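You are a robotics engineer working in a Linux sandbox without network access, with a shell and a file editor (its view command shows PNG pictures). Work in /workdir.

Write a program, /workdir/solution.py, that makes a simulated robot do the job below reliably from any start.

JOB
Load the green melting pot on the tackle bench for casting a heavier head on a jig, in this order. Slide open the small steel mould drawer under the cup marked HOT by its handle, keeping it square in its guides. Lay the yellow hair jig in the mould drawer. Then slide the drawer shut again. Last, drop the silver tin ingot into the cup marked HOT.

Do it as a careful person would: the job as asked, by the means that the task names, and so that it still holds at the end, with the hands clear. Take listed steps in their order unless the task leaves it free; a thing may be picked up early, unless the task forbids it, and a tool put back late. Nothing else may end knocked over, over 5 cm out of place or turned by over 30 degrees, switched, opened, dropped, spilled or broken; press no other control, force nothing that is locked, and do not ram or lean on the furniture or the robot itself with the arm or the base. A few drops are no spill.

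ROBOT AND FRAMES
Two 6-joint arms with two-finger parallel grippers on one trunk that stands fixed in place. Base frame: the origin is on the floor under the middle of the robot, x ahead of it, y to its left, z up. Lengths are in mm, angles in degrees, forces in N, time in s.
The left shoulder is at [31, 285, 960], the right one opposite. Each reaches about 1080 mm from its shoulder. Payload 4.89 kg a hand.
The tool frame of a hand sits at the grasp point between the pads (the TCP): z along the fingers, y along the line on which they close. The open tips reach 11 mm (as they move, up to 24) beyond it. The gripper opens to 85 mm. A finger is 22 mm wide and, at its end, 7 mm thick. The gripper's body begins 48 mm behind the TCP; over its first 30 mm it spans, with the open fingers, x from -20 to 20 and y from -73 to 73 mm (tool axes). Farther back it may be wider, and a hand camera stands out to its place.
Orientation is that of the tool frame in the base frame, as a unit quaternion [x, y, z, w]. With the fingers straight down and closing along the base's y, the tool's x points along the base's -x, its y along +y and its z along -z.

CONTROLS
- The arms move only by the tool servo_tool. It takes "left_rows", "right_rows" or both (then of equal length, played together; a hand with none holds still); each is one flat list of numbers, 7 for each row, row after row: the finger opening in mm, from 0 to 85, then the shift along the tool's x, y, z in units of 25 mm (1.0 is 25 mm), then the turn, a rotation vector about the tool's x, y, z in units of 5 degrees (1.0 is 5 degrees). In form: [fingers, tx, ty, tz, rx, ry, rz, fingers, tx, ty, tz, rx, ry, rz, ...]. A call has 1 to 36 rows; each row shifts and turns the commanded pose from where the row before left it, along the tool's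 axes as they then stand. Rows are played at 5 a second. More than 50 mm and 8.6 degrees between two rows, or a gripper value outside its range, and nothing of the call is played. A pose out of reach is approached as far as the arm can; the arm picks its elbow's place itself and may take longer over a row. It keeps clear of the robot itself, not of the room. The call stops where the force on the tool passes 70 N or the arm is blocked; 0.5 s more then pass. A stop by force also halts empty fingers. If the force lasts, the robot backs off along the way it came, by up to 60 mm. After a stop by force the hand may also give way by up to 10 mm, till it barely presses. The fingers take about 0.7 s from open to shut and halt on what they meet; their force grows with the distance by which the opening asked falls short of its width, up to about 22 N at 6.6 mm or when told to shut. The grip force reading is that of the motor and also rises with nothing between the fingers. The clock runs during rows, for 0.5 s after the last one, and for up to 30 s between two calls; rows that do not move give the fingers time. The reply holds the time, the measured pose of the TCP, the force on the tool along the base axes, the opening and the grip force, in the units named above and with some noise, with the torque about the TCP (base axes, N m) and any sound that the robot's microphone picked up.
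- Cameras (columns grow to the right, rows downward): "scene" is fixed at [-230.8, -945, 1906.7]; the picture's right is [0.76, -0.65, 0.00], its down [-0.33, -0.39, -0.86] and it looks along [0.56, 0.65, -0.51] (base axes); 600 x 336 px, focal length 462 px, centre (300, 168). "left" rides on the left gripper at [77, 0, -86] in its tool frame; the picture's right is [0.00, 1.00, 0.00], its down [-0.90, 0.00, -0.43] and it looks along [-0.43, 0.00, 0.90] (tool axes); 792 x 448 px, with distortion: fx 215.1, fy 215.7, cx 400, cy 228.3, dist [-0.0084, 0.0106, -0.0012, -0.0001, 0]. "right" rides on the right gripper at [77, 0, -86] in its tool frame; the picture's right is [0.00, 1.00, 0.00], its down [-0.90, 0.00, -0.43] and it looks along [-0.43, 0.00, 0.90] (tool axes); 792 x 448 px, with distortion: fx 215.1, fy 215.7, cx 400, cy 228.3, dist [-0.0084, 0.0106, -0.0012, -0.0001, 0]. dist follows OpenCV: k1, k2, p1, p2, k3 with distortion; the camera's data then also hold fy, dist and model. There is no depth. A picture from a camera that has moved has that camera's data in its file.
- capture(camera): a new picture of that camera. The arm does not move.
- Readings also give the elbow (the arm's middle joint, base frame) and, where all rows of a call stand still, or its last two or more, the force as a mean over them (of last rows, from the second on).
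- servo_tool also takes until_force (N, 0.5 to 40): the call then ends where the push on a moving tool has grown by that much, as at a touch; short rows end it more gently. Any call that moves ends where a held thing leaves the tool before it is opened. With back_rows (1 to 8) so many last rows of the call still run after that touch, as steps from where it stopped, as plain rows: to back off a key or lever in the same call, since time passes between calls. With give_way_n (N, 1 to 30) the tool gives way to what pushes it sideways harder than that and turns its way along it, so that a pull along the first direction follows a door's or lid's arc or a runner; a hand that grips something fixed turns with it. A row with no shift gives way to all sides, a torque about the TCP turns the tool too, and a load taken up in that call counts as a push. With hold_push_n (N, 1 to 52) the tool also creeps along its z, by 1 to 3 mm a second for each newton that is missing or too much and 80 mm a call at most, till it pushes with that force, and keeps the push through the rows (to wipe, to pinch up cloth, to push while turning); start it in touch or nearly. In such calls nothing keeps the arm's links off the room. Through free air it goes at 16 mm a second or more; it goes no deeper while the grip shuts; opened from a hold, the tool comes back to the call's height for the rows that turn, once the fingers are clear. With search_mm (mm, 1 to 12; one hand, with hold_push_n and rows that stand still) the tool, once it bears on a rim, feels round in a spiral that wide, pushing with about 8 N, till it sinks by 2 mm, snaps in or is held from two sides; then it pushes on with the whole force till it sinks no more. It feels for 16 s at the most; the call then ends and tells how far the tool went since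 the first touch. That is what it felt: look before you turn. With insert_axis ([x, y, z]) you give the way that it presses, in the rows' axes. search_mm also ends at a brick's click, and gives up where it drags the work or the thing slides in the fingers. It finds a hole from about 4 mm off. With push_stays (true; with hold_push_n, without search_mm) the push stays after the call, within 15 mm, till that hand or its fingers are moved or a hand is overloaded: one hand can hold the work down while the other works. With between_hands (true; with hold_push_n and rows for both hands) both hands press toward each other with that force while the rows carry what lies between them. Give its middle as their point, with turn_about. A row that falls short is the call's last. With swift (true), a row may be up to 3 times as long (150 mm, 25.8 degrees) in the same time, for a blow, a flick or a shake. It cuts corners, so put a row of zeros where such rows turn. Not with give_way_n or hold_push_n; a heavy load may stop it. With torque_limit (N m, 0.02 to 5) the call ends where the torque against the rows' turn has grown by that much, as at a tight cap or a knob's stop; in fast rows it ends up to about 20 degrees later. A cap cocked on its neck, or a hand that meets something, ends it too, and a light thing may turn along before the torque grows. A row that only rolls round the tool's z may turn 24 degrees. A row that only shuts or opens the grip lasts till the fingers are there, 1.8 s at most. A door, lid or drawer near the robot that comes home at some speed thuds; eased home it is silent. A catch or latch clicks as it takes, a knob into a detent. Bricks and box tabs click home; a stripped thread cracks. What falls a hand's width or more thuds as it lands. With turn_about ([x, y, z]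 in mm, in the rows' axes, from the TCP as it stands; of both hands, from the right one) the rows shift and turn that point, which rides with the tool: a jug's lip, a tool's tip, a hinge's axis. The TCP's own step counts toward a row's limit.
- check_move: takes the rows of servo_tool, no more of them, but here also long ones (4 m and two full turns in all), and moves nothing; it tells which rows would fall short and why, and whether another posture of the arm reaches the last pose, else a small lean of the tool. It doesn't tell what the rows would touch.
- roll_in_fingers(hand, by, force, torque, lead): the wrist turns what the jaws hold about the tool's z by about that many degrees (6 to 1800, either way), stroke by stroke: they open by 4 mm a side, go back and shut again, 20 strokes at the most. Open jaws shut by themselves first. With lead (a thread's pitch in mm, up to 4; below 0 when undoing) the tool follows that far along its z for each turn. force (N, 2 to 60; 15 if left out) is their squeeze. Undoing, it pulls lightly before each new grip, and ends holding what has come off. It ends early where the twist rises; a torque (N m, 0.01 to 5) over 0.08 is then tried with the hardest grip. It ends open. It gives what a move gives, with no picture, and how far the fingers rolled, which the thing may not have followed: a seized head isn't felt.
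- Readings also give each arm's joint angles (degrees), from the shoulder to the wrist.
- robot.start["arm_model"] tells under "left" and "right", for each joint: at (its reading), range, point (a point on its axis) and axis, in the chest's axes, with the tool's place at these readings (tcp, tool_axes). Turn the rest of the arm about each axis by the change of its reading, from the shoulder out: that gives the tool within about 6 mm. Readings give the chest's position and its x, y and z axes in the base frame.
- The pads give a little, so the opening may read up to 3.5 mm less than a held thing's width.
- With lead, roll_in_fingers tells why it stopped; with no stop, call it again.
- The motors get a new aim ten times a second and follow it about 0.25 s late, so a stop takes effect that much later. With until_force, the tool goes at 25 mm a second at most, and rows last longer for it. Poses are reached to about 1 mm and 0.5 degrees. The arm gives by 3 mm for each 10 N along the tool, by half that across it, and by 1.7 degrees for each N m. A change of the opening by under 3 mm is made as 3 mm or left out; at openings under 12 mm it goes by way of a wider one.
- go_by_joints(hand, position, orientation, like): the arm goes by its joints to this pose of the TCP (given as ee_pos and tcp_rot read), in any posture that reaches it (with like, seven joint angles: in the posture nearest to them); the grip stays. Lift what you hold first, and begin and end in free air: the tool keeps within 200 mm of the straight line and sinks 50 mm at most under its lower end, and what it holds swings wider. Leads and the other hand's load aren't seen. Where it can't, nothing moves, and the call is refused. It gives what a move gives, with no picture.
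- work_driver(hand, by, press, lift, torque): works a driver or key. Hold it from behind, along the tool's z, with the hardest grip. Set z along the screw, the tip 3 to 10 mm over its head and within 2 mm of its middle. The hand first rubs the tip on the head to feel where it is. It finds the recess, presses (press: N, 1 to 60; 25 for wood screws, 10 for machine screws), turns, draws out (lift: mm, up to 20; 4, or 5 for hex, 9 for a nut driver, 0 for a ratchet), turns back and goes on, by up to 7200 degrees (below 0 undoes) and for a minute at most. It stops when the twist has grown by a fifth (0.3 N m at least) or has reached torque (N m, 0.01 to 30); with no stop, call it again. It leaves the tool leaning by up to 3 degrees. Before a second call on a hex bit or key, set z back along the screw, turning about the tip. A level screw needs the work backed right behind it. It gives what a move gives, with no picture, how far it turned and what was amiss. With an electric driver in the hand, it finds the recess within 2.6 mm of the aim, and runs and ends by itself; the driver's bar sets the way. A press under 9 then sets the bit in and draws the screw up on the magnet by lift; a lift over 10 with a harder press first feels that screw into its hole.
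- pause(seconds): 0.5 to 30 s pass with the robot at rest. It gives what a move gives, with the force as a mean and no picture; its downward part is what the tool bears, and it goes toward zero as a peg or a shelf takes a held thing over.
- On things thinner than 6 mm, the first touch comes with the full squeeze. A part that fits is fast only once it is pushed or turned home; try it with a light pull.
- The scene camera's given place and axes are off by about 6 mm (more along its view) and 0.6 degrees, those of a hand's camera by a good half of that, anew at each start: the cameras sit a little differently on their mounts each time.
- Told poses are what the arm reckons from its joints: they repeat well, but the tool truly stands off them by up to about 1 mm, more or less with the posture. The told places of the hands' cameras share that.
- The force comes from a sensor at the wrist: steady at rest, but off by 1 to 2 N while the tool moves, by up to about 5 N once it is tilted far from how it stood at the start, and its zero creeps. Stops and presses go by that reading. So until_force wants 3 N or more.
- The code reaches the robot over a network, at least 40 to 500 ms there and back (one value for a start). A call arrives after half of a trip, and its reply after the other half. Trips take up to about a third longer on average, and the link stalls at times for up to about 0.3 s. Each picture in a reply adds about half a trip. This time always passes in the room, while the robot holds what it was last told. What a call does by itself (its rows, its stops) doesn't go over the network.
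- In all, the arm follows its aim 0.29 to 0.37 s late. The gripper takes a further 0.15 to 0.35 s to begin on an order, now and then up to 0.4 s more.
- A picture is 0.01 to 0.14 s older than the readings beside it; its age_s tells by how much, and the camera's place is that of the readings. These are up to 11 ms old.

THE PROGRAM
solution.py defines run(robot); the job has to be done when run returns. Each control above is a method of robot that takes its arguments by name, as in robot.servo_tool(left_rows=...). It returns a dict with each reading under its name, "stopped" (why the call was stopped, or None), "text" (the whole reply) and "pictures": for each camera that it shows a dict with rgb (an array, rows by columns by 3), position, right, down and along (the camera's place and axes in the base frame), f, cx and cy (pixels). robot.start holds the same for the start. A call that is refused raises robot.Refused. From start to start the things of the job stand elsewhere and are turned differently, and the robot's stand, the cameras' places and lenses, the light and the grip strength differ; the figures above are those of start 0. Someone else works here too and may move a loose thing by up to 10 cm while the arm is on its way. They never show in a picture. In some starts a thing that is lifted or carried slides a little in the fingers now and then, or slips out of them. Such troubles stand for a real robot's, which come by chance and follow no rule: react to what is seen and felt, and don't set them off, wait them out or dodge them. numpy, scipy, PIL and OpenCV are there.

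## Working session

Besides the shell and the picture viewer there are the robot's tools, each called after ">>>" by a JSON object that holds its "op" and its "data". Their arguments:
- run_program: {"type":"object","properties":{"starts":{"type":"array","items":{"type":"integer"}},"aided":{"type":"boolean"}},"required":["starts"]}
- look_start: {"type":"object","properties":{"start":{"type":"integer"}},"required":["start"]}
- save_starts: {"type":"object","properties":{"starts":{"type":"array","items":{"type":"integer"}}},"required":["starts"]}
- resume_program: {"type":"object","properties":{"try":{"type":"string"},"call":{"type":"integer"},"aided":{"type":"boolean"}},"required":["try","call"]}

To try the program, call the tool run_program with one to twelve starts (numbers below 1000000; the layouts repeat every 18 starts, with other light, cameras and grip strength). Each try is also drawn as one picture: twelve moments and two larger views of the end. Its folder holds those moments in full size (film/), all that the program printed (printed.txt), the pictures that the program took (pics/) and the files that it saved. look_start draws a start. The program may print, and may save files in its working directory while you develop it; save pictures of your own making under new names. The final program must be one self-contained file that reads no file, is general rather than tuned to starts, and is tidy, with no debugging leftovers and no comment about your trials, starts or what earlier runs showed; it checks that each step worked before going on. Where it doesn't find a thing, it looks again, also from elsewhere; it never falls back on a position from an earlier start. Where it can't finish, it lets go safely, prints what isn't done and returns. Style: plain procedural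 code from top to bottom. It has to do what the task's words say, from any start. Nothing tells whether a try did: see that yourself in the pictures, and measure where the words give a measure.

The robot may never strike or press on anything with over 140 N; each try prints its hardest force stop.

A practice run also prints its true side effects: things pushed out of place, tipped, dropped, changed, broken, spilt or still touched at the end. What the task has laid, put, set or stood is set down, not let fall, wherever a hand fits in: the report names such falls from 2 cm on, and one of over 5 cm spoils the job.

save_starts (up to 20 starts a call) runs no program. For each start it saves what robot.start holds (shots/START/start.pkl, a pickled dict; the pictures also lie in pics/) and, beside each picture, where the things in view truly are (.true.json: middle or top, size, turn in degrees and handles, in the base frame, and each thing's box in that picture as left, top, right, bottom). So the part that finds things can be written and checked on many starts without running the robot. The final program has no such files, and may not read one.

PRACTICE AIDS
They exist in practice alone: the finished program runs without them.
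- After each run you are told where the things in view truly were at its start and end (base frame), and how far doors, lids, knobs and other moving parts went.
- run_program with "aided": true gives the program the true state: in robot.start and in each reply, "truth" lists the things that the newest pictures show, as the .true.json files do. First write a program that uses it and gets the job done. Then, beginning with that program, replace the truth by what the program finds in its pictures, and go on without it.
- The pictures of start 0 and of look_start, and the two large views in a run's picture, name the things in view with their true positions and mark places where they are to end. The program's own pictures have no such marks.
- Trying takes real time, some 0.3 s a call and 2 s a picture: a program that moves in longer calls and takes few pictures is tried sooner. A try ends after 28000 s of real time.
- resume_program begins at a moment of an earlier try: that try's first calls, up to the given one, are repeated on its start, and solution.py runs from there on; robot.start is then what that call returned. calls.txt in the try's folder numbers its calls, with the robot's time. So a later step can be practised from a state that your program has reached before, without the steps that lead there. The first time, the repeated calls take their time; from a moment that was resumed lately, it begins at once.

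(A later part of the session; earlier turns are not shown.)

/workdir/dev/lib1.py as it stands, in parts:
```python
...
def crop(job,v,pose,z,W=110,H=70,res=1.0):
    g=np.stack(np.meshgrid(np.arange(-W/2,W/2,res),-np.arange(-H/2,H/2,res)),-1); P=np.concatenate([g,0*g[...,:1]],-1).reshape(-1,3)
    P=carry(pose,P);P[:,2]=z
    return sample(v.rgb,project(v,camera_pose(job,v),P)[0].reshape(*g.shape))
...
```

>>> {"op": "run_program", "data": {"starts": [1008,1009,1010,1011,1012,1013,1014,1015,1016,1017,1018,1019], "aided": false}}

```text
start 1008: the program ran to its end; ended at 217 s after 84 calls; force stops 0; side effects: none; picture: runs/017_start1008/film.png
truly, at the start (base frame, mm): sinker mould slide middle [873.0, 0.0, 886.0], slid to 0.0 (shut 0.0, open 109.0); hair jig middle [677.0, 49.0, 867.0], turned -35.0 degrees; tin ingot middle [648.0, -92.0, 868.0], turned -115.0 degrees; melting pot middle [916.0, -45.0, 943.0], turned 90.0 degrees
truly, at the end (base frame, mm): sinker mould slide middle [873.0, 0.0, 886.0], slid to 0.0 (shut 0.0, open 109.0); hair jig middle [897.0, -1.0, 882.0], turned 29.0 degrees; tin ingot middle [919.0, 6.0, 974.0], turned -125.0 degrees; melting pot middle [916.0, -45.0, 943.0], turned 90.0 degrees
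truly, parts that move: sinker mould slide slides from 0 (shut) to 109 (open) mm: 0 at the start, 0 to 108.8 on the way, 0 at the end; pour lever turns from 0 (shut) to 22 (open) degrees: -0 at the start, -0 to -0 on the way, -0 at the end; melting pot dial turns from 0 (shut) to 200 (open) degrees: -0 at the start, -0 to -0 on the way, -0 at the end; curing box door turns from 0 (shut) to 110 (open) degrees: 0 at the start, 0 to 0 on the way, 0 at the end; curing start button slides from 0 (shut) to 4 (open) mm: -0 at the start, -0 to -0 on the way, -0 at the end; pike plugs drawer slides from 0 (shut) to 296 (open) mm: 0 at the start, 0 to 0 on the way, 0 at the end; bass plugs drawer slides from 0 (shut) to 296 (open) mm: 0 at the start, 0 to 0 on the way, 0 at the end; ice spoons drawer slides from 0 (shut) to 296 (open) mm: 0 at the start, 0 to 0 on the way, 0 at the end
Done: the jig lies in the shut drawer and the ingot in the cup.

start 1009: the program ran to its end; ended at 238 s after 103 calls; force stops 0; side effects: none; picture: runs/017_start1009/film.png
truly, at the start (base frame, mm): sinker mould slide middle [758.0, 51.0, 886.0], slid to 0.0 (shut 0.0, open 109.0); hair jig middle [646.0, -175.0, 867.0], turned 22.0 degrees; tin ingot middle [698.0, 138.0, 868.0], turned -156.0 degrees; melting pot middle [821.0, 50.0, 943.0], turned 135.0 degrees; corn meal box middle [653.0, 390.0, 1105.0], turned -40.0 degrees; pour lever middle [684.0, 82.0, 1056.0], turned to -0.0 degrees (shut 0.0, open 22.0); rolled oats box middle [540.0, 497.0, 1115.0], turned -57.0 degrees; corn meal box middle [730.0, 471.0, 1105.0], turned -59.0 degrees; rolled oats box middle [623.0, 577.0, 1115.0], turned -32.0 degrees; leeches drawer middle [863.0, 344.0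, 1361.0], slid to 0.0 (shut 0.0, open 93.0); saltine crackers box middle [432.0, 605.0, 1120.0], turned -38.0 degrees; poppers drawer middle [863.0, 344.0, 1429.0], slid to -0.0 (shut 0.0, open 93.0); midges drawer middle [938.0, 269.0, 1361.0], slid to 0.0 (shut 0.0, open 93.0)
truly, at the end (base frame, mm): sinker mould slide middle [758.0, 51.0, 886.0], slid to 0.0 (shut 0.0, open 109.0); hair jig middle [776.0, 68.0, 882.0], turned 75.0 degrees; tin ingot middle [794.0, 85.0, 974.0], turned -144.0 degrees; melting pot middle [821.0, 50.0, 943.0], turned 135.0 degrees; canning jar middle [466.0, 575.0, 1361.0], turned -44.0 degrees; canning jar middle [396.0, 640.0, 1361.0], turned -50.0 degrees; canning jar middle [535.0, 507.0, 1361.0], turned -39.0 degrees; lid middle [466.0, 575.0, 1419.0], turned -44.0 degrees; lid middle [396.0, 640.0, 1419.0], turned -50.0 degrees; saltine crackers box middle [432.0, 605.0, 1120.0], turned -38.0 degrees; lid middle [535.0, 507.0, 1419.0], turned -39.0 degrees; canning jar middle [330.0, 706.0, 1361.0], turned -48.0 degrees; rolled oats box middle [540.0, 497.0, 1115.0], turned -57.0 degrees; canning jar middle [601.0, 438.0, 1361.0], turned -50.0 degrees; lid middle [601.0, 438.0, 1419.0], turned -50.0 degrees; canning jar middle [265.0, 775.0, 1361.0], turned -59.0 degrees
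truly, parts that move: sinker mould slide slides from 0 (shut) to 109 (open) mm: 0 at the start, 0 to 108.8 on the way, 0 at the end; pour lever turns from 0 (shut) to 22 (open) degrees: -0 at the start, -0 to -0 on the way, -0 at the end; leeches drawer slides from 0 (shut) to 93 (open) mm: 0 at the start, 0 to 0 on the way, 0 at the end; poppers drawer slides from 0 (shut) to 93 (open) mm: -0 at the start, -0 to -0 on the way, -0 at the end; midges drawer slides from 0 (shut) to 93 (open) mm: 0 at the start, 0 to 0 on the way, 0 at the end; melting pot dial turns from 0 (shut) to 200 (open) degrees: 0 at the start, 0 to 0 on the way, 0 at the end; curing box door turns from 0 (shut) to 110 (open) degrees: 0 at the start, 0 to 0 on the way, 0 at the end; pike plugs drawer slides from 0 (shut) to 296 (open) mm: 0 at the start, 0 to 0 on the way, 0 at the end
The ingot slipped out of the fingers.
Done: the jig lies in the shut drawer and the ingot in the cup.

start 1010: the program ran to its end; ended at 178 s after 88 calls; force stops 0; side effects: none; picture: runs/017_start1010/film.png
truly, at the start (base frame, mm): sinker mould slide middle [623.0, 100.0, 886.0], slid to 0.0 (shut 0.0, open 109.0); hair jig middle [402.0, 64.0, 867.0], turned 72.0 degrees; tin ingot middle [396.0, 250.0, 868.0], turned 130.0 degrees; melting pot middle [665.0, 55.0, 943.0], turned 90.0 degrees; curing box door middle [588.0, -218.0, 955.0], turned to 0.0 degrees (shut 0.0, open 110.0); melting pot dial middle [573.0, -20.0, 900.0], turned to -0.0 degrees (shut 0.0, open 200.0); wooden lure blank middle [398.0, -200.0, 871.0], turned -90.0 degrees; pour lever middle [591.0, 175.0, 1056.0], turned to -0.0 degrees (shut 0.0, open 22.0); curing start button middle [582.0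, -345.0, 910.0], slid to -0.0 (shut 0.0, open 4.0); pot of red paint middle [398.0, -350.0, 885.0], turned -90.0 degrees
truly, at the end (base frame, mm): sinker mould slide middle [623.0, 100.0, 886.0], slid to 0.0 (shut 0.0, open 109.0); melting pot middle [665.0, 55.0, 943.0], turned 90.0 degrees; pot of red paint middle [398.0, -350.0, 885.0], turned -90.0 degrees
truly, parts that move: sinker mould slide slides from 0 (shut) to 109 (open) mm: 0 at the start, 0 to 108.8 on the way, 0 at the end; curing box door turns from 0 (shut) to 110 (open) degrees: 0 at the start, 0 to 0 on the way, 0 at the end; melting pot dial turns from 0 (shut) to 200 (open) degrees: -0 at the start, -0 to -0 on the way, -0 at the end; pour lever turns from 0 (shut) to 22 (open) degrees: -0 at the start, -0 to -0 on the way, -0 at the end; curing start button slides from 0 (shut) to 4 (open) mm: -0 at the start, -0 to -0 on the way, -0 at the end; midges drawer slides from 0 (shut) to 93 (open) mm: 0 at the start, 0 to 0 on the way, 0 at the end; leeches drawer slides from 0 (shut) to 93 (open) mm: 0 at the start, 0 to 0 on the way, 0 at the end; pike plugs drawer slides from 0 (shut) to 296 (open) mm: 0 at the start, 0 to 0 on the way, 0 at the end
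Done: the jig lies in the shut drawer and the ingot in the cup.

start 1011: the program ran to its end; ended at 150 s after 69 calls; force stops 0; side effects: none; picture: runs/017_start1011/film.png
truly, at the start (base frame, mm): sinker mould slide middle [823.0, 50.0, 886.0], slid to 0.0 (shut 0.0, open 109.0); hair jig middle [614.0, 206.0, 867.0], turned 39.0 degrees; tin ingot middle [661.0, -53.0, 868.0], turned -149.0 degrees; melting pot middle [865.0, 5.0, 943.0], turned 90.0 degrees; wooden lure blank middle [598.0, -241.0, 871.0], turned -90.0 degrees; pour lever middle [791.0, 125.0, 1056.0], turned to -0.0 degrees (shut 0.0, open 22.0); curing box door middle [788.0, -268.0, 955.0], turned to 0.0 degrees (shut 0.0, open 110.0); pot of red paint middle [598.0, -391.0, 885.0], turned -90.0 degrees
truly, at the end (base frame, mm): sinker mould slide middle [823.0, 50.0, 886.0], slid to 0.0 (shut 0.0, open 109.0); tin ingot middle [872.0, 50.0, 974.0], turned 166.0 degrees; melting pot middle [865.0, 5.0, 943.0], turned 90.0 degrees
truly, parts that move: sinker mould slide slides from 0 (shut) to 109 (open) mm: 0 at the start, 0 to 108.8 on the way, 0 at the end; pour lever turns from 0 (shut) to 22 (open) degrees: -0 at the start, -0 to -0 on the way, -0 at the end; curing box door turns from 0 (shut) to 110 (open) degrees: 0 at the start, 0 to 0 on the way, 0 at the end; melting pot dial turns from 0 (shut) to 200 (open) degrees: -0 at the start, -0 to -0 on the way, -0 at the end; midges drawer slides from 0 (shut) to 93 (open) mm: 0 at the start, 0 to 0 on the way, 0 at the end; pike plugs drawer slides from 0 (shut) to 296 (open) mm: 0 at the start, 0 to 0 on the way, 0 at the end; curing start button slides from 0 (shut) to 4 (open) mm: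 -0 at the start, -0 to -0 on the way, -0 at the end; bass plugs drawer slides from 0 (shut) to 296 (open) mm: 0 at the start, 0 to 0 on the way, 0 at the end
Done: the jig lies in the shut drawer and the ingot in the cup.

start 1012: the program ran to its end; ended at 179 s after 75 calls; force stops 0; side effects: none; picture: runs/017_start1012/film.png
truly, at the start (base frame, mm): sinker mould slide middle [573.0, 0.0, 886.0], slid to 0.0 (shut 0.0, open 109.0); hair jig middle [473.0, -122.0, 867.0], turned -104.0 degrees; tin ingot middle [311.0, 143.0, 868.0], turned -7.0 degrees; melting pot middle [616.0, -45.0, 943.0], turned 90.0 degrees; pour lever middle [541.0, 75.0, 1056.0], turned to -0.0 degrees (shut 0.0, open 22.0); curing box door middle [538.0, -318.0, 955.0], turned to 0.0 degrees (shut 0.0, open 110.0); melting pot dial middle [523.0, -120.0, 900.0], turned to -0.0 degrees (shut 0.0, open 200.0); wooden lure blank middle [318.0, -360.0, 871.0], turned -90.0 degrees; curing start button middle [532.0, -445.0, 910.0], slid to -0.0 (shut 0.0, open 4.0); canning jar middle [735.0, 385.0, 1361.0], turned -95.0 degrees
truly, at the end (base frame, mm): sinker mould slide middle [573.0, 0.0, 886.0], slid to 0.0 (shut 0.0, open 109.0); hair jig middle [601.0, -2.0, 882.0], turned 180.0 degrees; tin ingot middle [616.0, -3.0, 974.0], turned -1.0 degrees; melting pot middle [616.0, -45.0, 943.0], turned 90.0 degrees; pot of red paint middle [318.0, -510.0, 885.0], turned -90.0 degrees; wooden lure blank middle [318.0, -360.0, 871.0], turned -90.0 degrees; curing box door middle [538.0, -318.0, 955.0], turned to 0.0 degrees (shut 0.0, open 110.0); canning jar middle [735.0, 385.0, 1361.0], turned -95.0 degrees; curing start button middle [532.0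, -445.0, 910.0], slid to -0.0 (shut 0.0, open 4.0)
truly, parts that move: sinker mould slide slides from 0 (shut) to 109 (open) mm: 0 at the start, 0 to 108.8 on the way, 0 at the end; pour lever turns from 0 (shut) to 22 (open) degrees: -0 at the start, -0 to -0 on the way, -0 at the end; curing box door turns from 0 (shut) to 110 (open) degrees: 0 at the start, 0 to 0 on the way, 0 at the end; melting pot dial turns from 0 (shut) to 200 (open) degrees: -0 at the start, -0 to -0 on the way, -0 at the end; curing start button slides from 0 (shut) to 4 (open) mm: -0 at the start, -0 to -0 on the way, -0 at the end; midges drawer slides from 0 (shut) to 93 (open) mm: 0 at the start, 0 to 0 on the way, 0 at the end; leeches drawer slides from 0 (shut) to 93 (open) mm: 0 at the start, 0 to 0 on the way, 0 at the end; pike plugs drawer slides from 0 (shut) to 296 (open) mm: 0 at the start, 0 to 0 on the way, 0 at the end
Done: the jig lies in the shut drawer and the ingot in the cup.

start 1013: the program ran to its end; ended at 156 s after 75 calls; force stops 0; side effects: none; picture: runs/017_start1013/film.png
truly, at the start (base frame, mm): sinker mould slide middle [773.0, 100.0, 886.0], slid to 0.0 (shut 0.0, open 109.0); hair jig middle [693.0, -82.0, 867.0], turned 146.0 degrees; tin ingot middle [482.0, -60.0, 868.0], turned 12.0 degrees; melting pot middle [816.0, 55.0, 943.0], turned 90.0 degrees; pour lever middle [741.0, 174.0, 1056.0], turned to -0.0 degrees (shut 0.0, open 22.0); melting pot dial middle [723.0, -20.0, 900.0], turned to -0.0 degrees (shut 0.0, open 200.0)
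truly, at the end (base frame, mm): sinker mould slide middle [773.0, 100.0, 886.0], slid to 0.0 (shut 0.0, open 109.0); tin ingot middle [817.0, 99.0, 974.0], turned 20.0 degrees; melting pot middle [816.0, 55.0, 943.0], turned 90.0 degrees
truly, parts that move: sinker mould slide slides from 0 (shut) to 109 (open) mm: 0 at the start, 0 to 108.8 on the way, 0 at the end; pour lever turns from 0 (shut) to 22 (open) degrees: -0 at the start, -0 to -0 on the way, -0 at the end; melting pot dial turns from 0 (shut) to 200 (open) degrees: -0 at the start, -0 to -0 on the way, -0 at the end; curing box door turns from 0 (shut) to 110 (open) degrees: 0 at the start, 0 to 0 on the way, 0 at the end; midges drawer slides from 0 (shut) to 93 (open) mm: 0 at the start, 0 to 0 on the way, 0 at the end; leeches drawer slides from 0 (shut) to 93 (open) mm: 0 at the start, 0 to 0 on the way, 0 at the end; pike plugs drawer slides from 0 (shut) to 296 (open) mm: 0 at the start, 0 to 0 on the way, 0 at the end; curing start button slides from 0 (shut) to 4 (open) mm: -0 at the start, -0 to -0 on the way, -0 at the end
Done: the jig lies in the shut drawer and the ingot in the cup.

start 1014: the program ran to its end; ended at 211 s after 109 calls; force stops 0; side effects: none; picture: runs/017_start1014/film.png
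truly, at the start (base frame, mm): sinker mould slide middle [823.0, -50.0, 886.0], slid to 0.0 (shut 0.0, open 109.0); hair jig middle [691.0, -132.0, 867.0], turned 15.0 degrees; tin ingot middle [615.0, 53.0, 868.0], turned -138.0 degrees; melting pot middle [866.0, -95.0, 943.0], turned 90.0 degrees; pour lever middle [791.0, 24.0, 1056.0], turned to -0.0 degrees (shut 0.0, open 22.0); wooden lure blank middle [598.0, -321.0, 871.0], turned -90.0 degrees
truly, at the end (base frame, mm): sinker mould slide middle [823.0, -50.0, 886.0], slid to 0.0 (shut 0.0, open 109.0); hair jig middle [847.0, -51.0, 884.0], turned 30.0 degrees; tin ingot middle [872.0, -55.0, 974.0], turned -176.0 degrees; melting pot middle [866.0, -95.0, 943.0], turned 90.0 degrees
truly, parts that move: sinker mould slide slides from 0 (shut) to 109 (open) mm: 0 at the start, 0 to 108.8 on the way, 0 at the end; pour lever turns from 0 (shut) to 22 (open) degrees: -0 at the start, -0 to -0 on the way, -0 at the end; melting pot dial turns from 0 (shut) to 200 (open) degrees: -0 at the start, -0 to -0 on the way, -0 at the end; curing box door turns from 0 (shut) to 110 (open) degrees: 0 at the start, 0 to 0 on the way, 0 at the end; midges drawer slides from 0 (shut) to 93 (open) mm: 0 at the start, 0 to 0 on the way, 0 at the end; leeches drawer slides from 0 (shut) to 93 (open) mm: 0 at the start, 0 to 0 on the way, 0 at the end; curing start button slides from 0 (shut) to 4 (open) mm: -0 at the start, -0 to -0 on the way, -0 at the end; pike plugs drawer slides from 0 (shut) to 296 (open) mm: 0 at the start, 0 to 0 on the way, 0 at the end
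The jig slipped out of the fingers.
The ingot slipped out of the fingers.
Done: the jig lies in the shut drawer and the ingot in the cup.

start 1015: the program ran to its end; ended at 158 s after 75 calls; force stops 0; side effects: none; picture: runs/017_start1015/film.png
truly, at the start (base frame, mm): sinker mould slide middle [673.0, 100.0, 886.0], slid to 0.0 (shut 0.0, open 109.0); hair jig middle [497.0, -121.0, 867.0], turned 177.0 degrees; tin ingot middle [396.0, 247.0, 868.0], turned 135.0 degrees; melting pot middle [716.0, 55.0, 943.0], turned 90.0 degrees; pour lever middle [641.0, 174.0, 1056.0], turned to -0.0 degrees (shut 0.0, open 22.0); curing box door middle [637.0, -218.0, 955.0], turned to 0.0 degrees (shut 0.0, open 110.0); melting pot dial middle [623.0, -20.0, 900.0], turned to 0.0 degrees (shut 0.0, open 200.0); corn meal box middle [838.0, 414.0, 1105.0], turned -85.0 degrees; wooden lure blank middle [594.0, -260.0, 871.0], turned -90.0 degrees
truly, at the end (base frame, mm): sinker mould slide middle [673.0, 100.0, 886.0], slid to 0.0 (shut 0.0, open 109.0); tin ingot middle [720.0, 100.0, 974.0], turned 19.0 degrees; melting pot middle [716.0, 55.0, 943.0], turned 90.0 degrees
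truly, parts that move: sinker mould slide slides from 0 (shut) to 109 (open) mm: 0 at the start, 0 to 108.8 on the way, 0 at the end; pour lever turns from 0 (shut) to 22 (open) degrees: -0 at the start, -0 to -0 on the way, -0 at the end; curing box door turns from 0 (shut) to 110 (open) degrees: 0 at the start, 0 to 0 on the way, 0 at the end; melting pot dial turns from 0 (shut) to 200 (open) degrees: 0 at the start, 0 to 0 on the way, 0 at the end; midges drawer slides from 0 (shut) to 93 (open) mm: 0 at the start, 0 to 0 on the way, 0 at the end; leeches drawer slides from 0 (shut) to 93 (open) mm: 0 at the start, 0 to 0 on the way, 0 at the end; pike plugs drawer slides from 0 (shut) to 296 (open) mm: 0 at the start, 0 to 0 on the way, 0 at the end; curing start button slides from 0 (shut) to 4 (open) mm: -0 at the start, -0 to -0 on the way, -0 at the end
Done: the jig lies in the shut drawer and the ingot in the cup.

start 1016: the program ran to its end; ended at 159 s after 70 calls; force stops 0; side effects: none; picture: runs/017_start1016/film.png
truly, at the start (base frame, mm): sinker mould slide middle [673.0, 100.0, 886.0], slid to 0.0 (shut 0.0, open 109.0); hair jig middle [410.0, 33.0, 867.0], turned -160.0 degrees; tin ingot middle [546.0, -81.0, 868.0], turned -30.0 degrees; melting pot middle [716.0, 55.0, 943.0], turned 90.0 degrees; pour lever middle [641.0, 174.0, 1056.0], turned to -0.0 degrees (shut 0.0, open 22.0); curing box door middle [637.0, -218.0, 955.0], turned to 0.0 degrees (shut 0.0, open 110.0); wooden lure blank middle [491.0, -260.0, 871.0], turned -90.0 degrees
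truly, at the end (base frame, mm): sinker mould slide middle [673.0, 100.0, 886.0], slid to 0.0 (shut 0.0, open 109.0); tin ingot middle [718.0, 100.0, 974.0], turned -14.0 degrees; melting pot middle [716.0, 55.0, 943.0], turned 90.0 degrees
truly, parts that move: sinker mould slide slides from 0 (shut) to 109 (open) mm: 0 at the start, 0 to 108.8 on the way, 0 at the end; pour lever turns from 0 (shut) to 22 (open) degrees: -0 at the start, -0 to -0 on the way, -0 at the end; curing box door turns from 0 (shut) to 110 (open) degrees: 0 at the start, 0 to 0 on the way, 0 at the end; melting pot dial turns from 0 (shut) to 200 (open) degrees: -0 at the start, -0 to -0 on the way, -0 at the end; midges drawer slides from 0 (shut) to 93 (open) mm: 0 at the start, 0 to 0 on the way, 0 at the end; leeches drawer slides from 0 (shut) to 93 (open) mm: 0 at the start, 0 to 0 on the way, 0 at the end; pike plugs drawer slides from 0 (shut) to 296 (open) mm: 0 at the start, 0 to 0 on the way, 0 at the end; curing start button slides from 0 (shut) to 4 (open) mm: -0 at the start, -0 to -0 on the way, -0 at the end
Done: the jig lies in the shut drawer and the ingot in the cup.

start 1017: the program ran to its end; ended at 203 s after 87 calls; force stops 0; side effects: none; picture: runs/017_start1017/film.png
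truly, at the start (base frame, mm): sinker mould slide middle [723.0, 50.0, 886.0], slid to 0.0 (shut 0.0, open 109.0); hair jig middle [513.0, 47.0, 867.0], turned 56.0 degrees; tin ingot middle [581.0, -105.0, 868.0], turned 136.0 degrees; melting pot middle [766.0, 5.0, 943.0], turned 90.0 degrees; pour lever middle [691.0, 124.0, 1056.0], turned to -0.0 degrees (shut 0.0, open 22.0); corn meal box middle [888.0, 364.0, 1105.0], turned -85.0 degrees; wooden lure blank middle [457.0, -310.0, 871.0], turned -90.0 degrees; canning jar middle [885.0, 435.0, 1361.0], turned -95.0 degrees
truly, at the end (base frame, mm): sinker mould slide middle [723.0, 50.0, 886.0], slid to 0.0 (shut 0.0, open 109.0); tin ingot middle [768.0, 48.0, 974.0], turned 151.0 degrees; melting pot middle [766.0, 5.0, 943.0], turned 90.0 degrees; pot of red paint middle [457.0, -460.0, 885.0], turned -90.0 degrees
truly, parts that move: sinker mould slide slides from 0 (shut) to 109 (open) mm: 0 at the start, 0 to 108.8 on the way, 0 at the end; pour lever turns from 0 (shut) to 22 (open) degrees: -0 at the start, -0 to -0 on the way, -0 at the end; melting pot dial turns from 0 (shut) to 200 (open) degrees: -0 at the start, -0 to -0 on the way, -0 at the end; curing box door turns from 0 (shut) to 110 (open) degrees: 0 at the start, 0 to 0 on the way, 0 at the end; midges drawer slides from 0 (shut) to 93 (open) mm: 0 at the start, 0 to 0 on the way, 0 at the end; leeches drawer slides from 0 (shut) to 93 (open) mm: 0 at the start, 0 to 0 on the way, 0 at the end; pike plugs drawer slides from 0 (shut) to 296 (open) mm: 0 at the start, 0 to 0 on the way, 0 at the end; curing start button slides from 0 (shut) to 4 (open) mm: -0 at the start, -0 to -0 on the way, -0 at the end
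Done: the jig lies in the shut drawer and the ingot in the cup.

start 1018: the program ran to its end; ended at 222 s after 95 calls; force stops 0; side effects: none; picture: runs/017_start1018/film.png
truly, at the start (base frame, mm): sinker mould slide middle [673.0, 100.0, 886.0], slid to 0.0 (shut 0.0, open 109.0); hair jig middle [606.0, 180.0, 867.0], turned -38.0 degrees; tin ingot middle [378.0, 213.0, 868.0], turned 8.0 degrees; melting pot middle [715.0, 55.0, 943.0], turned 90.0 degrees; curing box door middle [638.0, -218.0, 955.0], turned to 0.0 degrees (shut 0.0, open 110.0); melting pot dial middle [623.0, -20.0, 900.0], turned to 0.0 degrees (shut 0.0, open 200.0); wooden lure blank middle [495.0, -260.0, 871.0], turned -90.0 degrees; pour lever middle [641.0, 175.0, 1056.0], turned to -0.0 degrees (shut 0.0, open 22.0); curing start button middle [632.0, -345.0, 910.0], slid to -0.0 (shut 0.0, open 4.0); pot of red paint middle [495.0, -410.0, 885.0], turned -90.0 degrees
truly, at the end (base frame, mm): sinker mould slide middle [673.0, 100.0, 886.0], slid to 0.0 (shut 0.0, open 109.0); melting pot middle [715.0, 55.0, 943.0], turned 90.0 degrees
truly, parts that move: sinker mould slide slides from 0 (shut) to 109 (open) mm: 0 at the start, 0 to 108.8 on the way, 0 at the end; curing box door turns from 0 (shut) to 110 (open) degrees: 0 at the start, 0 to 0 on the way, 0 at the end; melting pot dial turns from 0 (shut) to 200 (open) degrees: 0 at the start, 0 to 0 on the way, 0 at the end; pour lever turns from 0 (shut) to 22 (open) degrees: -0 at the start, -0 to -0 on the way, -0 at the end; curing start button slides from 0 (shut) to 4 (open) mm: -0 at the start, -0 to -0 on the way, -0 at the end; midges drawer slides from 0 (shut) to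 93 (open) mm: 0 at the start, 0 to 0 on the way, 0 at the end; leeches drawer slides from 0 (shut) to 93 (open) mm: 0 at the start, 0 to 0 on the way, 0 at the end; pike plugs drawer slides from 0 (shut) to 296 (open) mm: 0 at the start, 0 to 0 on the way, 0 at the end
Done: the jig lies in the shut drawer and the ingot in the cup.

start 1019: the program ran to its end; ended at 255 s after 128 calls; force stops 0; side effects: none; picture: runs/017_start1019/film.png
truly, at the start (base frame, mm): sinker mould slide middle [723.0, 100.0, 886.0], slid to 0.0 (shut 0.0, open 109.0); hair jig middle [503.0, -170.0, 867.0], turned -86.0 degrees; tin ingot middle [504.0, -17.0, 868.0], turned -54.0 degrees; melting pot middle [765.0, 55.0, 943.0], turned 90.0 degrees; pour lever middle [691.0, 175.0, 1056.0], turned to -0.0 degrees (shut 0.0, open 22.0); curing box door middle [688.0, -218.0, 955.0], turned to 0.0 degrees (shut 0.0, open 110.0); melting pot dial middle [673.0, -20.0, 900.0], turned to 0.0 degrees (shut 0.0, open 200.0); wooden lure blank middle [592.0, -260.0, 871.0], turned -90.0 degrees; curing start button middle [682.0, -345.0, 910.0], slid to -0.0 (shut 0.0, open 4.0); corn meal box middle [888.0, 414.0, 1105.0], turned -85.0 degrees
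truly, at the end (base frame, mm): sinker mould slide middle [723.0, 100.0, 886.0], slid to 0.0 (shut 0.0, open 109.0); melting pot middle [765.0, 55.0, 943.0], turned 90.0 degrees
truly, parts that move: sinker mould slide slides from 0 (shut) to 109 (open) mm: 0 at the start, 0 to 108.8 on the way, 0 at the end; pour lever turns from 0 (shut) to 22 (open) degrees: -0 at the start, -0 to -0 on the way, -0 at the end; curing box door turns from 0 (shut) to 110 (open) degrees: 0 at the start, 0 to 0 on the way, 0 at the end; melting pot dial turns from 0 (shut) to 200 (open) degrees: 0 at the start, 0 to 0 on the way, 0 at the end; curing start button slides from 0 (shut) to 4 (open) mm: -0 at the start, -0 to -0 on the way, -0 at the end; leeches drawer slides from 0 (shut) to 93 (open) mm: 0 at the start, 0 to 0 on the way, 0 at the end; pike plugs drawer slides from 0 (shut) to 296 (open) mm: 0 at the start, 0 to 0 on the way, 0 at the end; bass plugs drawer slides from 0 (shut) to 296 (open) mm: 0 at the start, 0 to 0 on the way, 0 at the end
Done: the jig lies in the shut drawer and the ingot in the cup.
```

View /workdir/runs/017_start1019/film.png

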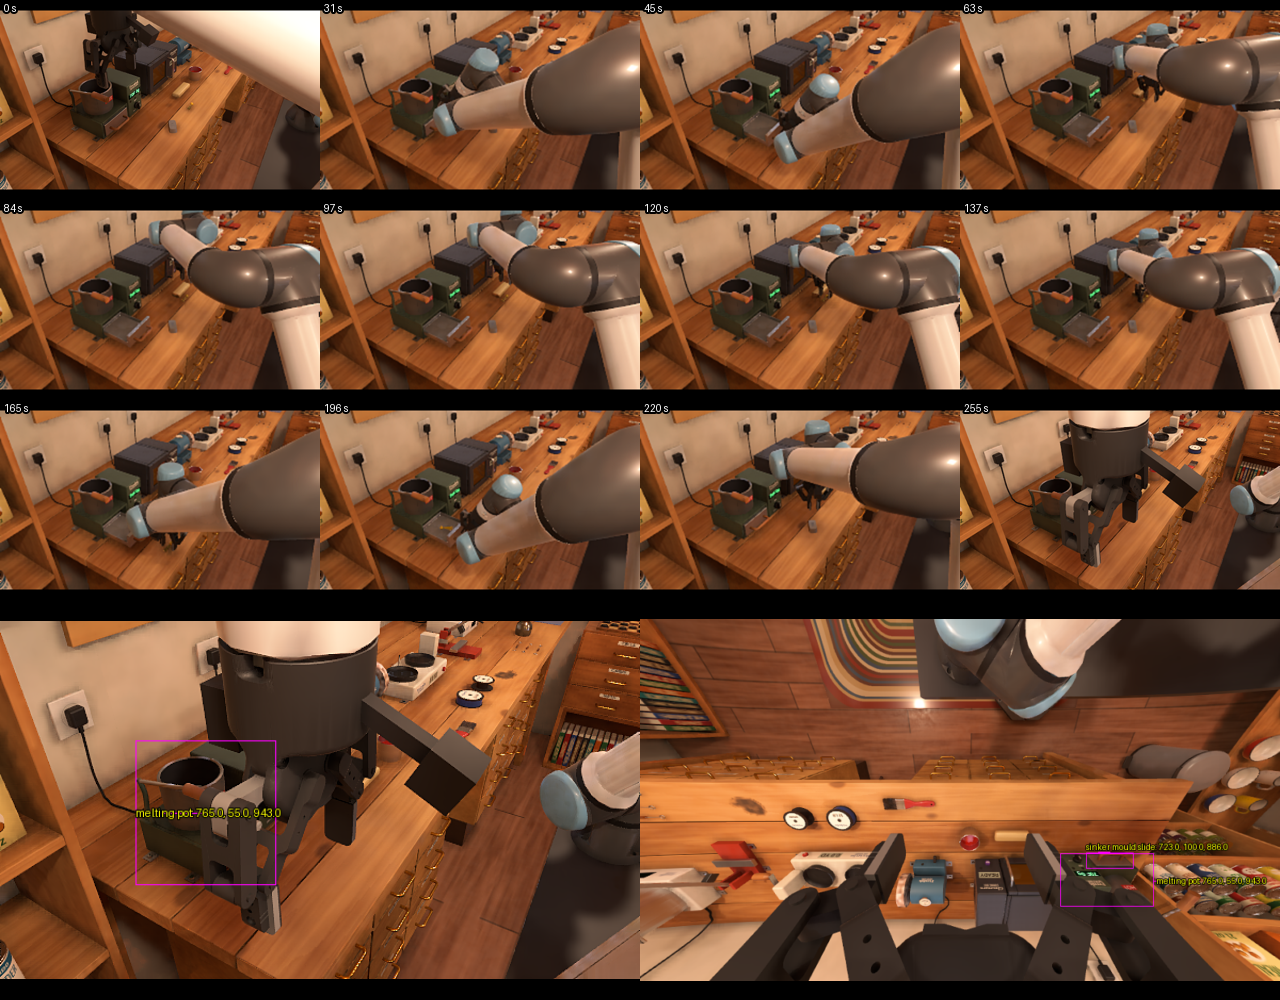

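```bash
cd /workdir/runs/017_start1019 && ls . film pics | head -120; cat calls.txt | cut -c1-170 | tail -50
```

```text
.:
calls.txt
film
film.png
pics
printed.txt
solution.py

film:
00_0s.png
01_31s.png
02_45s.png
03_63s.png
04_84s.png
05_97s.png
06_120s.png
07_137s.png
08_165s.png
09_196s.png
10_220s.png
11_255s.png

pics:
000_left.json
000_left.png
000_right.json
000_right.png
000_scene.json
000_scene.png
003_left.json
003_left.png
004_right.json
004_right.png
008_left.json
008_left.png
011_left.json
011_left.png
013_left.json
013_left.png
028_left.json
028_left.png
033_left.json
033_left.png
037_left.json
037_left.png
040_left.json
040_left.png
044_left.json
044_left.png
049_left.json
049_left.png
052_left.json
052_left.png
055_left.json
055_left.png
060_left.json
060_left.png
063_left.json
063_left.png
066_left.json
066_left.png
071_left.json
071_left.png
074_left.json
074_left.png
077_left.json
077_left.png
082_left.json
082_left.png
086_left.json
086_left.png
089_left.json
089_left.png
100_left.json
100_left.png
104_left.json
104_left.png
107_left.json
107_left.png
119_left.json
119_left.png
134_left.json
134_left.png
138_left.json
138_left.png
141_left.json
141_left.png
151_left.json
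151_left.png
154_left.json
154_left.png
79 150.1 s servo_tool
80 151.7 s servo_tool
81 151.8 s capture
82 156.3 s servo_tool
83 158.1 s servo_tool
84 158.2 s capture
85 160.4 s servo_tool
86 162.0 s servo_tool
87 162.1 s capture
88 165.4 s servo_tool
89 167.4 s servo_tool
90 168.9 s servo_tool
91 176.2 s servo_tool
92 178.4 s servo_tool
93 180.4 s servo_tool
94 181.8 s servo_tool
95 183.6 s servo_tool
96 185.4 s servo_tool
97 185.5 s capture
98 190.2 s servo_tool
99 192.0 s servo_tool
100 193.6 s servo_tool
101 195.9 s servo_tool
102 197.7 s servo_tool
103 203.7 s servo_tool
104 207.6 s servo_tool
105 208.6 s servo_tool
106 210.8 s servo_tool
107 212.3 s servo_tool
108 213.3 s servo_tool
109 213.5 s capture
110 219.7 s servo_tool
111 221.4 s servo_tool
112 221.6 s capture
113 223.5 s servo_tool
114 225.0 s servo_tool
115 225.2 s capture
116 228.2 s servo_tool
117 230.2 s servo_tool
118 231.8 s servo_tool
119 237.1 s servo_tool
120 240.9 s servo_tool
121 242.7 s servo_tool
122 244.2 s servo_tool
123 244.4 s capture
124 247.4 s servo_tool
125 249.3 s servo_tool
126 249.5 s capture
127 253.8 s servo_tool
128 254.7 s servo_tool
```

```bash
cd /workdir && cat > dev/sheet.py <<'EOF'
import sys, glob, os
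from PIL import Image, ImageDraw
run, out = sys.argv[1], sys.argv[2]
fs = sorted(f for f in glob.glob(f'/workdir/runs/{run}/pics/*.png'))[5:]
if len(sys.argv) > 3:
    fs = fs[int(sys.argv[3]):int(sys.argv[4])]
w, h, n = 396, 224, 4
S = Image.new('RGB', (w * n, h * ((len(fs) + n - 1) // n)))
for k, f in enumerate(fs):
    im = Image.open(f).convert('RGB').resize((w, h), Image.LANCZOS)
    ImageDraw.Draw(im).text((3, 3), os.path.basename(f), fill=(0, 255, 255))
    S.paste(im, (w * (k % n), h * (k // n)))
S.save(out)
EOF
python3 dev/sheet.py 017_start1019 /tmp/s1019.png
```

```text
(no output)
```

View /tmp/s1019.png

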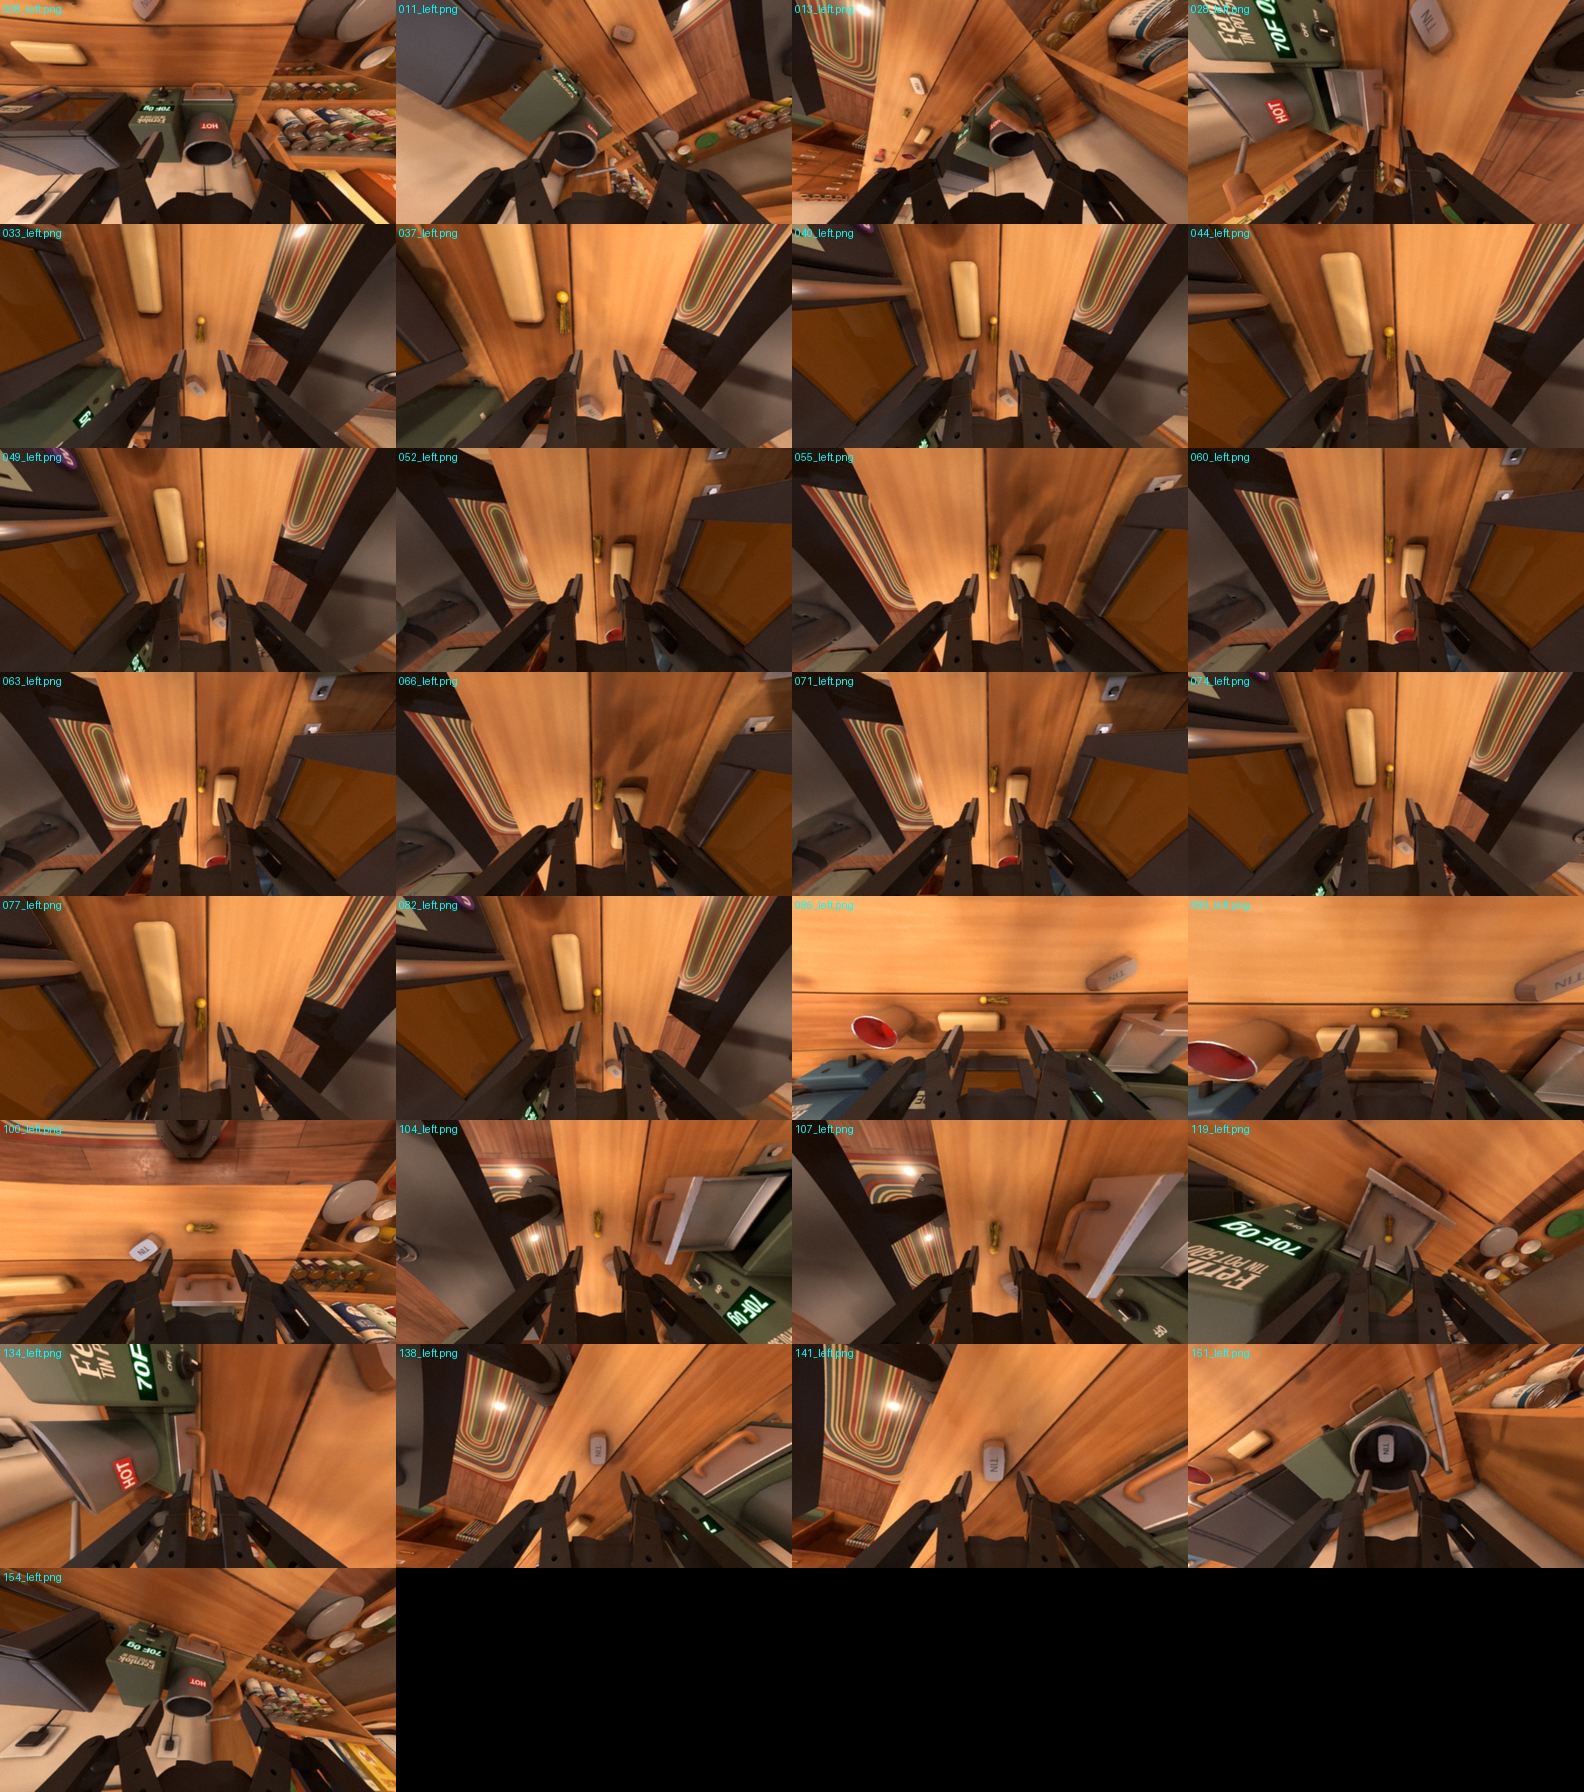

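```bash
cd /workdir && cat > dev/verify.py <<'EOF'
import sys, glob, os
from PIL import Image, ImageDraw
runs = sorted(glob.glob('/workdir/runs/' + sys.argv[1]))
w, h = 260, 200
S = Image.new('RGB', (w * 6, h * ((len(runs) + 1) // 2)))
for r, run in enumerate(runs):
    calls = [l.split() for l in open(run + '/calls.txt') if l[0].isdigit()]
    kinds = [c[3] for c in calls]
    caps = [k for k, c in enumerate(kinds) if c == 'capture']
    fs = sorted(glob.glob(run + '/pics/*.png'))[3:]
    assert len(fs) == len(caps), (run, len(fs), len(caps))
    gaps = [b - a - 1 for a, b in zip(caps, caps[1:])]
    tray = max(k for k, g in enumerate(gaps) if g >= 11)
    for j, k in enumerate([tray, len(fs) - 2, len(fs) - 1]):
        im = Image.open(fs[k]).convert('RGB').crop((205, 70, 595, 370)).resize((w, h), Image.LANCZOS)
        ImageDraw.Draw(im).text((3, 3), run.split('start')[-1] + ' ' + os.path.basename(fs[k]), fill=(0, 255, 255))
        S.paste(im, (w * (3 * (r % 2) + j), h * (r // 2)))
    print(os.path.basename(run), len(calls), 'calls', gaps)
S.save(sys.argv[2])
EOF
python3 dev/verify.py '017_*' /tmp/v017.png
```

```text
017_start1008 84 calls [0, 2, 1, 1, 2, 2, 9, 11, 2, 2, 8, 11, 2, 2, 7, 2]Traceback (most recent call last):
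  File "/workdir/dev/verify.py", line 13, in <module>
    tray = max(k for k, g in enumerate(gaps) if g >= 11)
ValueError: max() iterable argument is empty
```

View /tmp/v017.png

```text
The path /tmp/v017.png does not exist. Please provide a valid path.
```

```bash
cd /workdir && python3 - <<'EOF'
import glob
for run in sorted(glob.glob('/workdir/runs/017_*')):
    calls = [l.split() for l in open(run + '/calls.txt') if l[0].isdigit()]
    caps = [k for k, c in enumerate(calls) if c[3] == 'capture']
    print(run[-4:], [b - a - 1 for a, b in zip(caps, caps[1:])])
EOF
```

```text
1008 [0, 2, 1, 1, 2, 2, 9, 11, 2, 2, 8, 11, 2, 2, 7, 2]
1009 [0, 2, 1, 1, 10, 3, 2, 9, 10, 3, 2, 2, 6, 2, 2, 9, 2, 2, 8, 2]
1010 [0, 2, 1, 1, 1, 2, 2, 10, 10, 2, 3, 9, 11, 2, 2, 7, 2]
1011 [0, 2, 1, 1, 10, 3, 2, 8, 11, 2, 2, 7, 2]
1012 [0, 2, 1, 1, 1, 10, 3, 2, 9, 2, 10, 2, 2, 8, 2]
1013 [0, 2, 1, 1, 1, 10, 3, 2, 9, 2, 11, 2, 2, 7, 2]
1014 [0, 2, 1, 1, 2, 2, 6, 1, 2, 9, 10, 3, 2, 9, 10, 2, 3, 6, 1, 2, 7, 2]
1015 [0, 2, 1, 1, 1, 1, 10, 3, 2, 9, 11, 3, 2, 8, 2]
1016 [0, 2, 1, 1, 11, 2, 2, 9, 10, 3, 2, 7, 2]
1017 [0, 2, 1, 1, 2, 2, 9, 10, 3, 2, 9, 10, 3, 2, 8, 2]
1018 [0, 2, 1, 1, 1, 2, 2, 3, 9, 11, 3, 2, 9, 11, 3, 2, 8, 2]
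1019 [0, 2, 1, 1, 10, 3, 2, 2, 2, 3, 1, 2, 3, 1, 2, 3, 1, 2, 3, 2, 2, 8, 2, 2, 9, 11, 2, 2, 7, 2]
```

```bash
cd /workdir && sed -i 's/if g >= 11/if g >= 10/; /print(os.path.basename(run), len(calls)/d' dev/verify.py && python3 dev/verify.py '017_*' /tmp/v017.png
```

```text
(no output)
```

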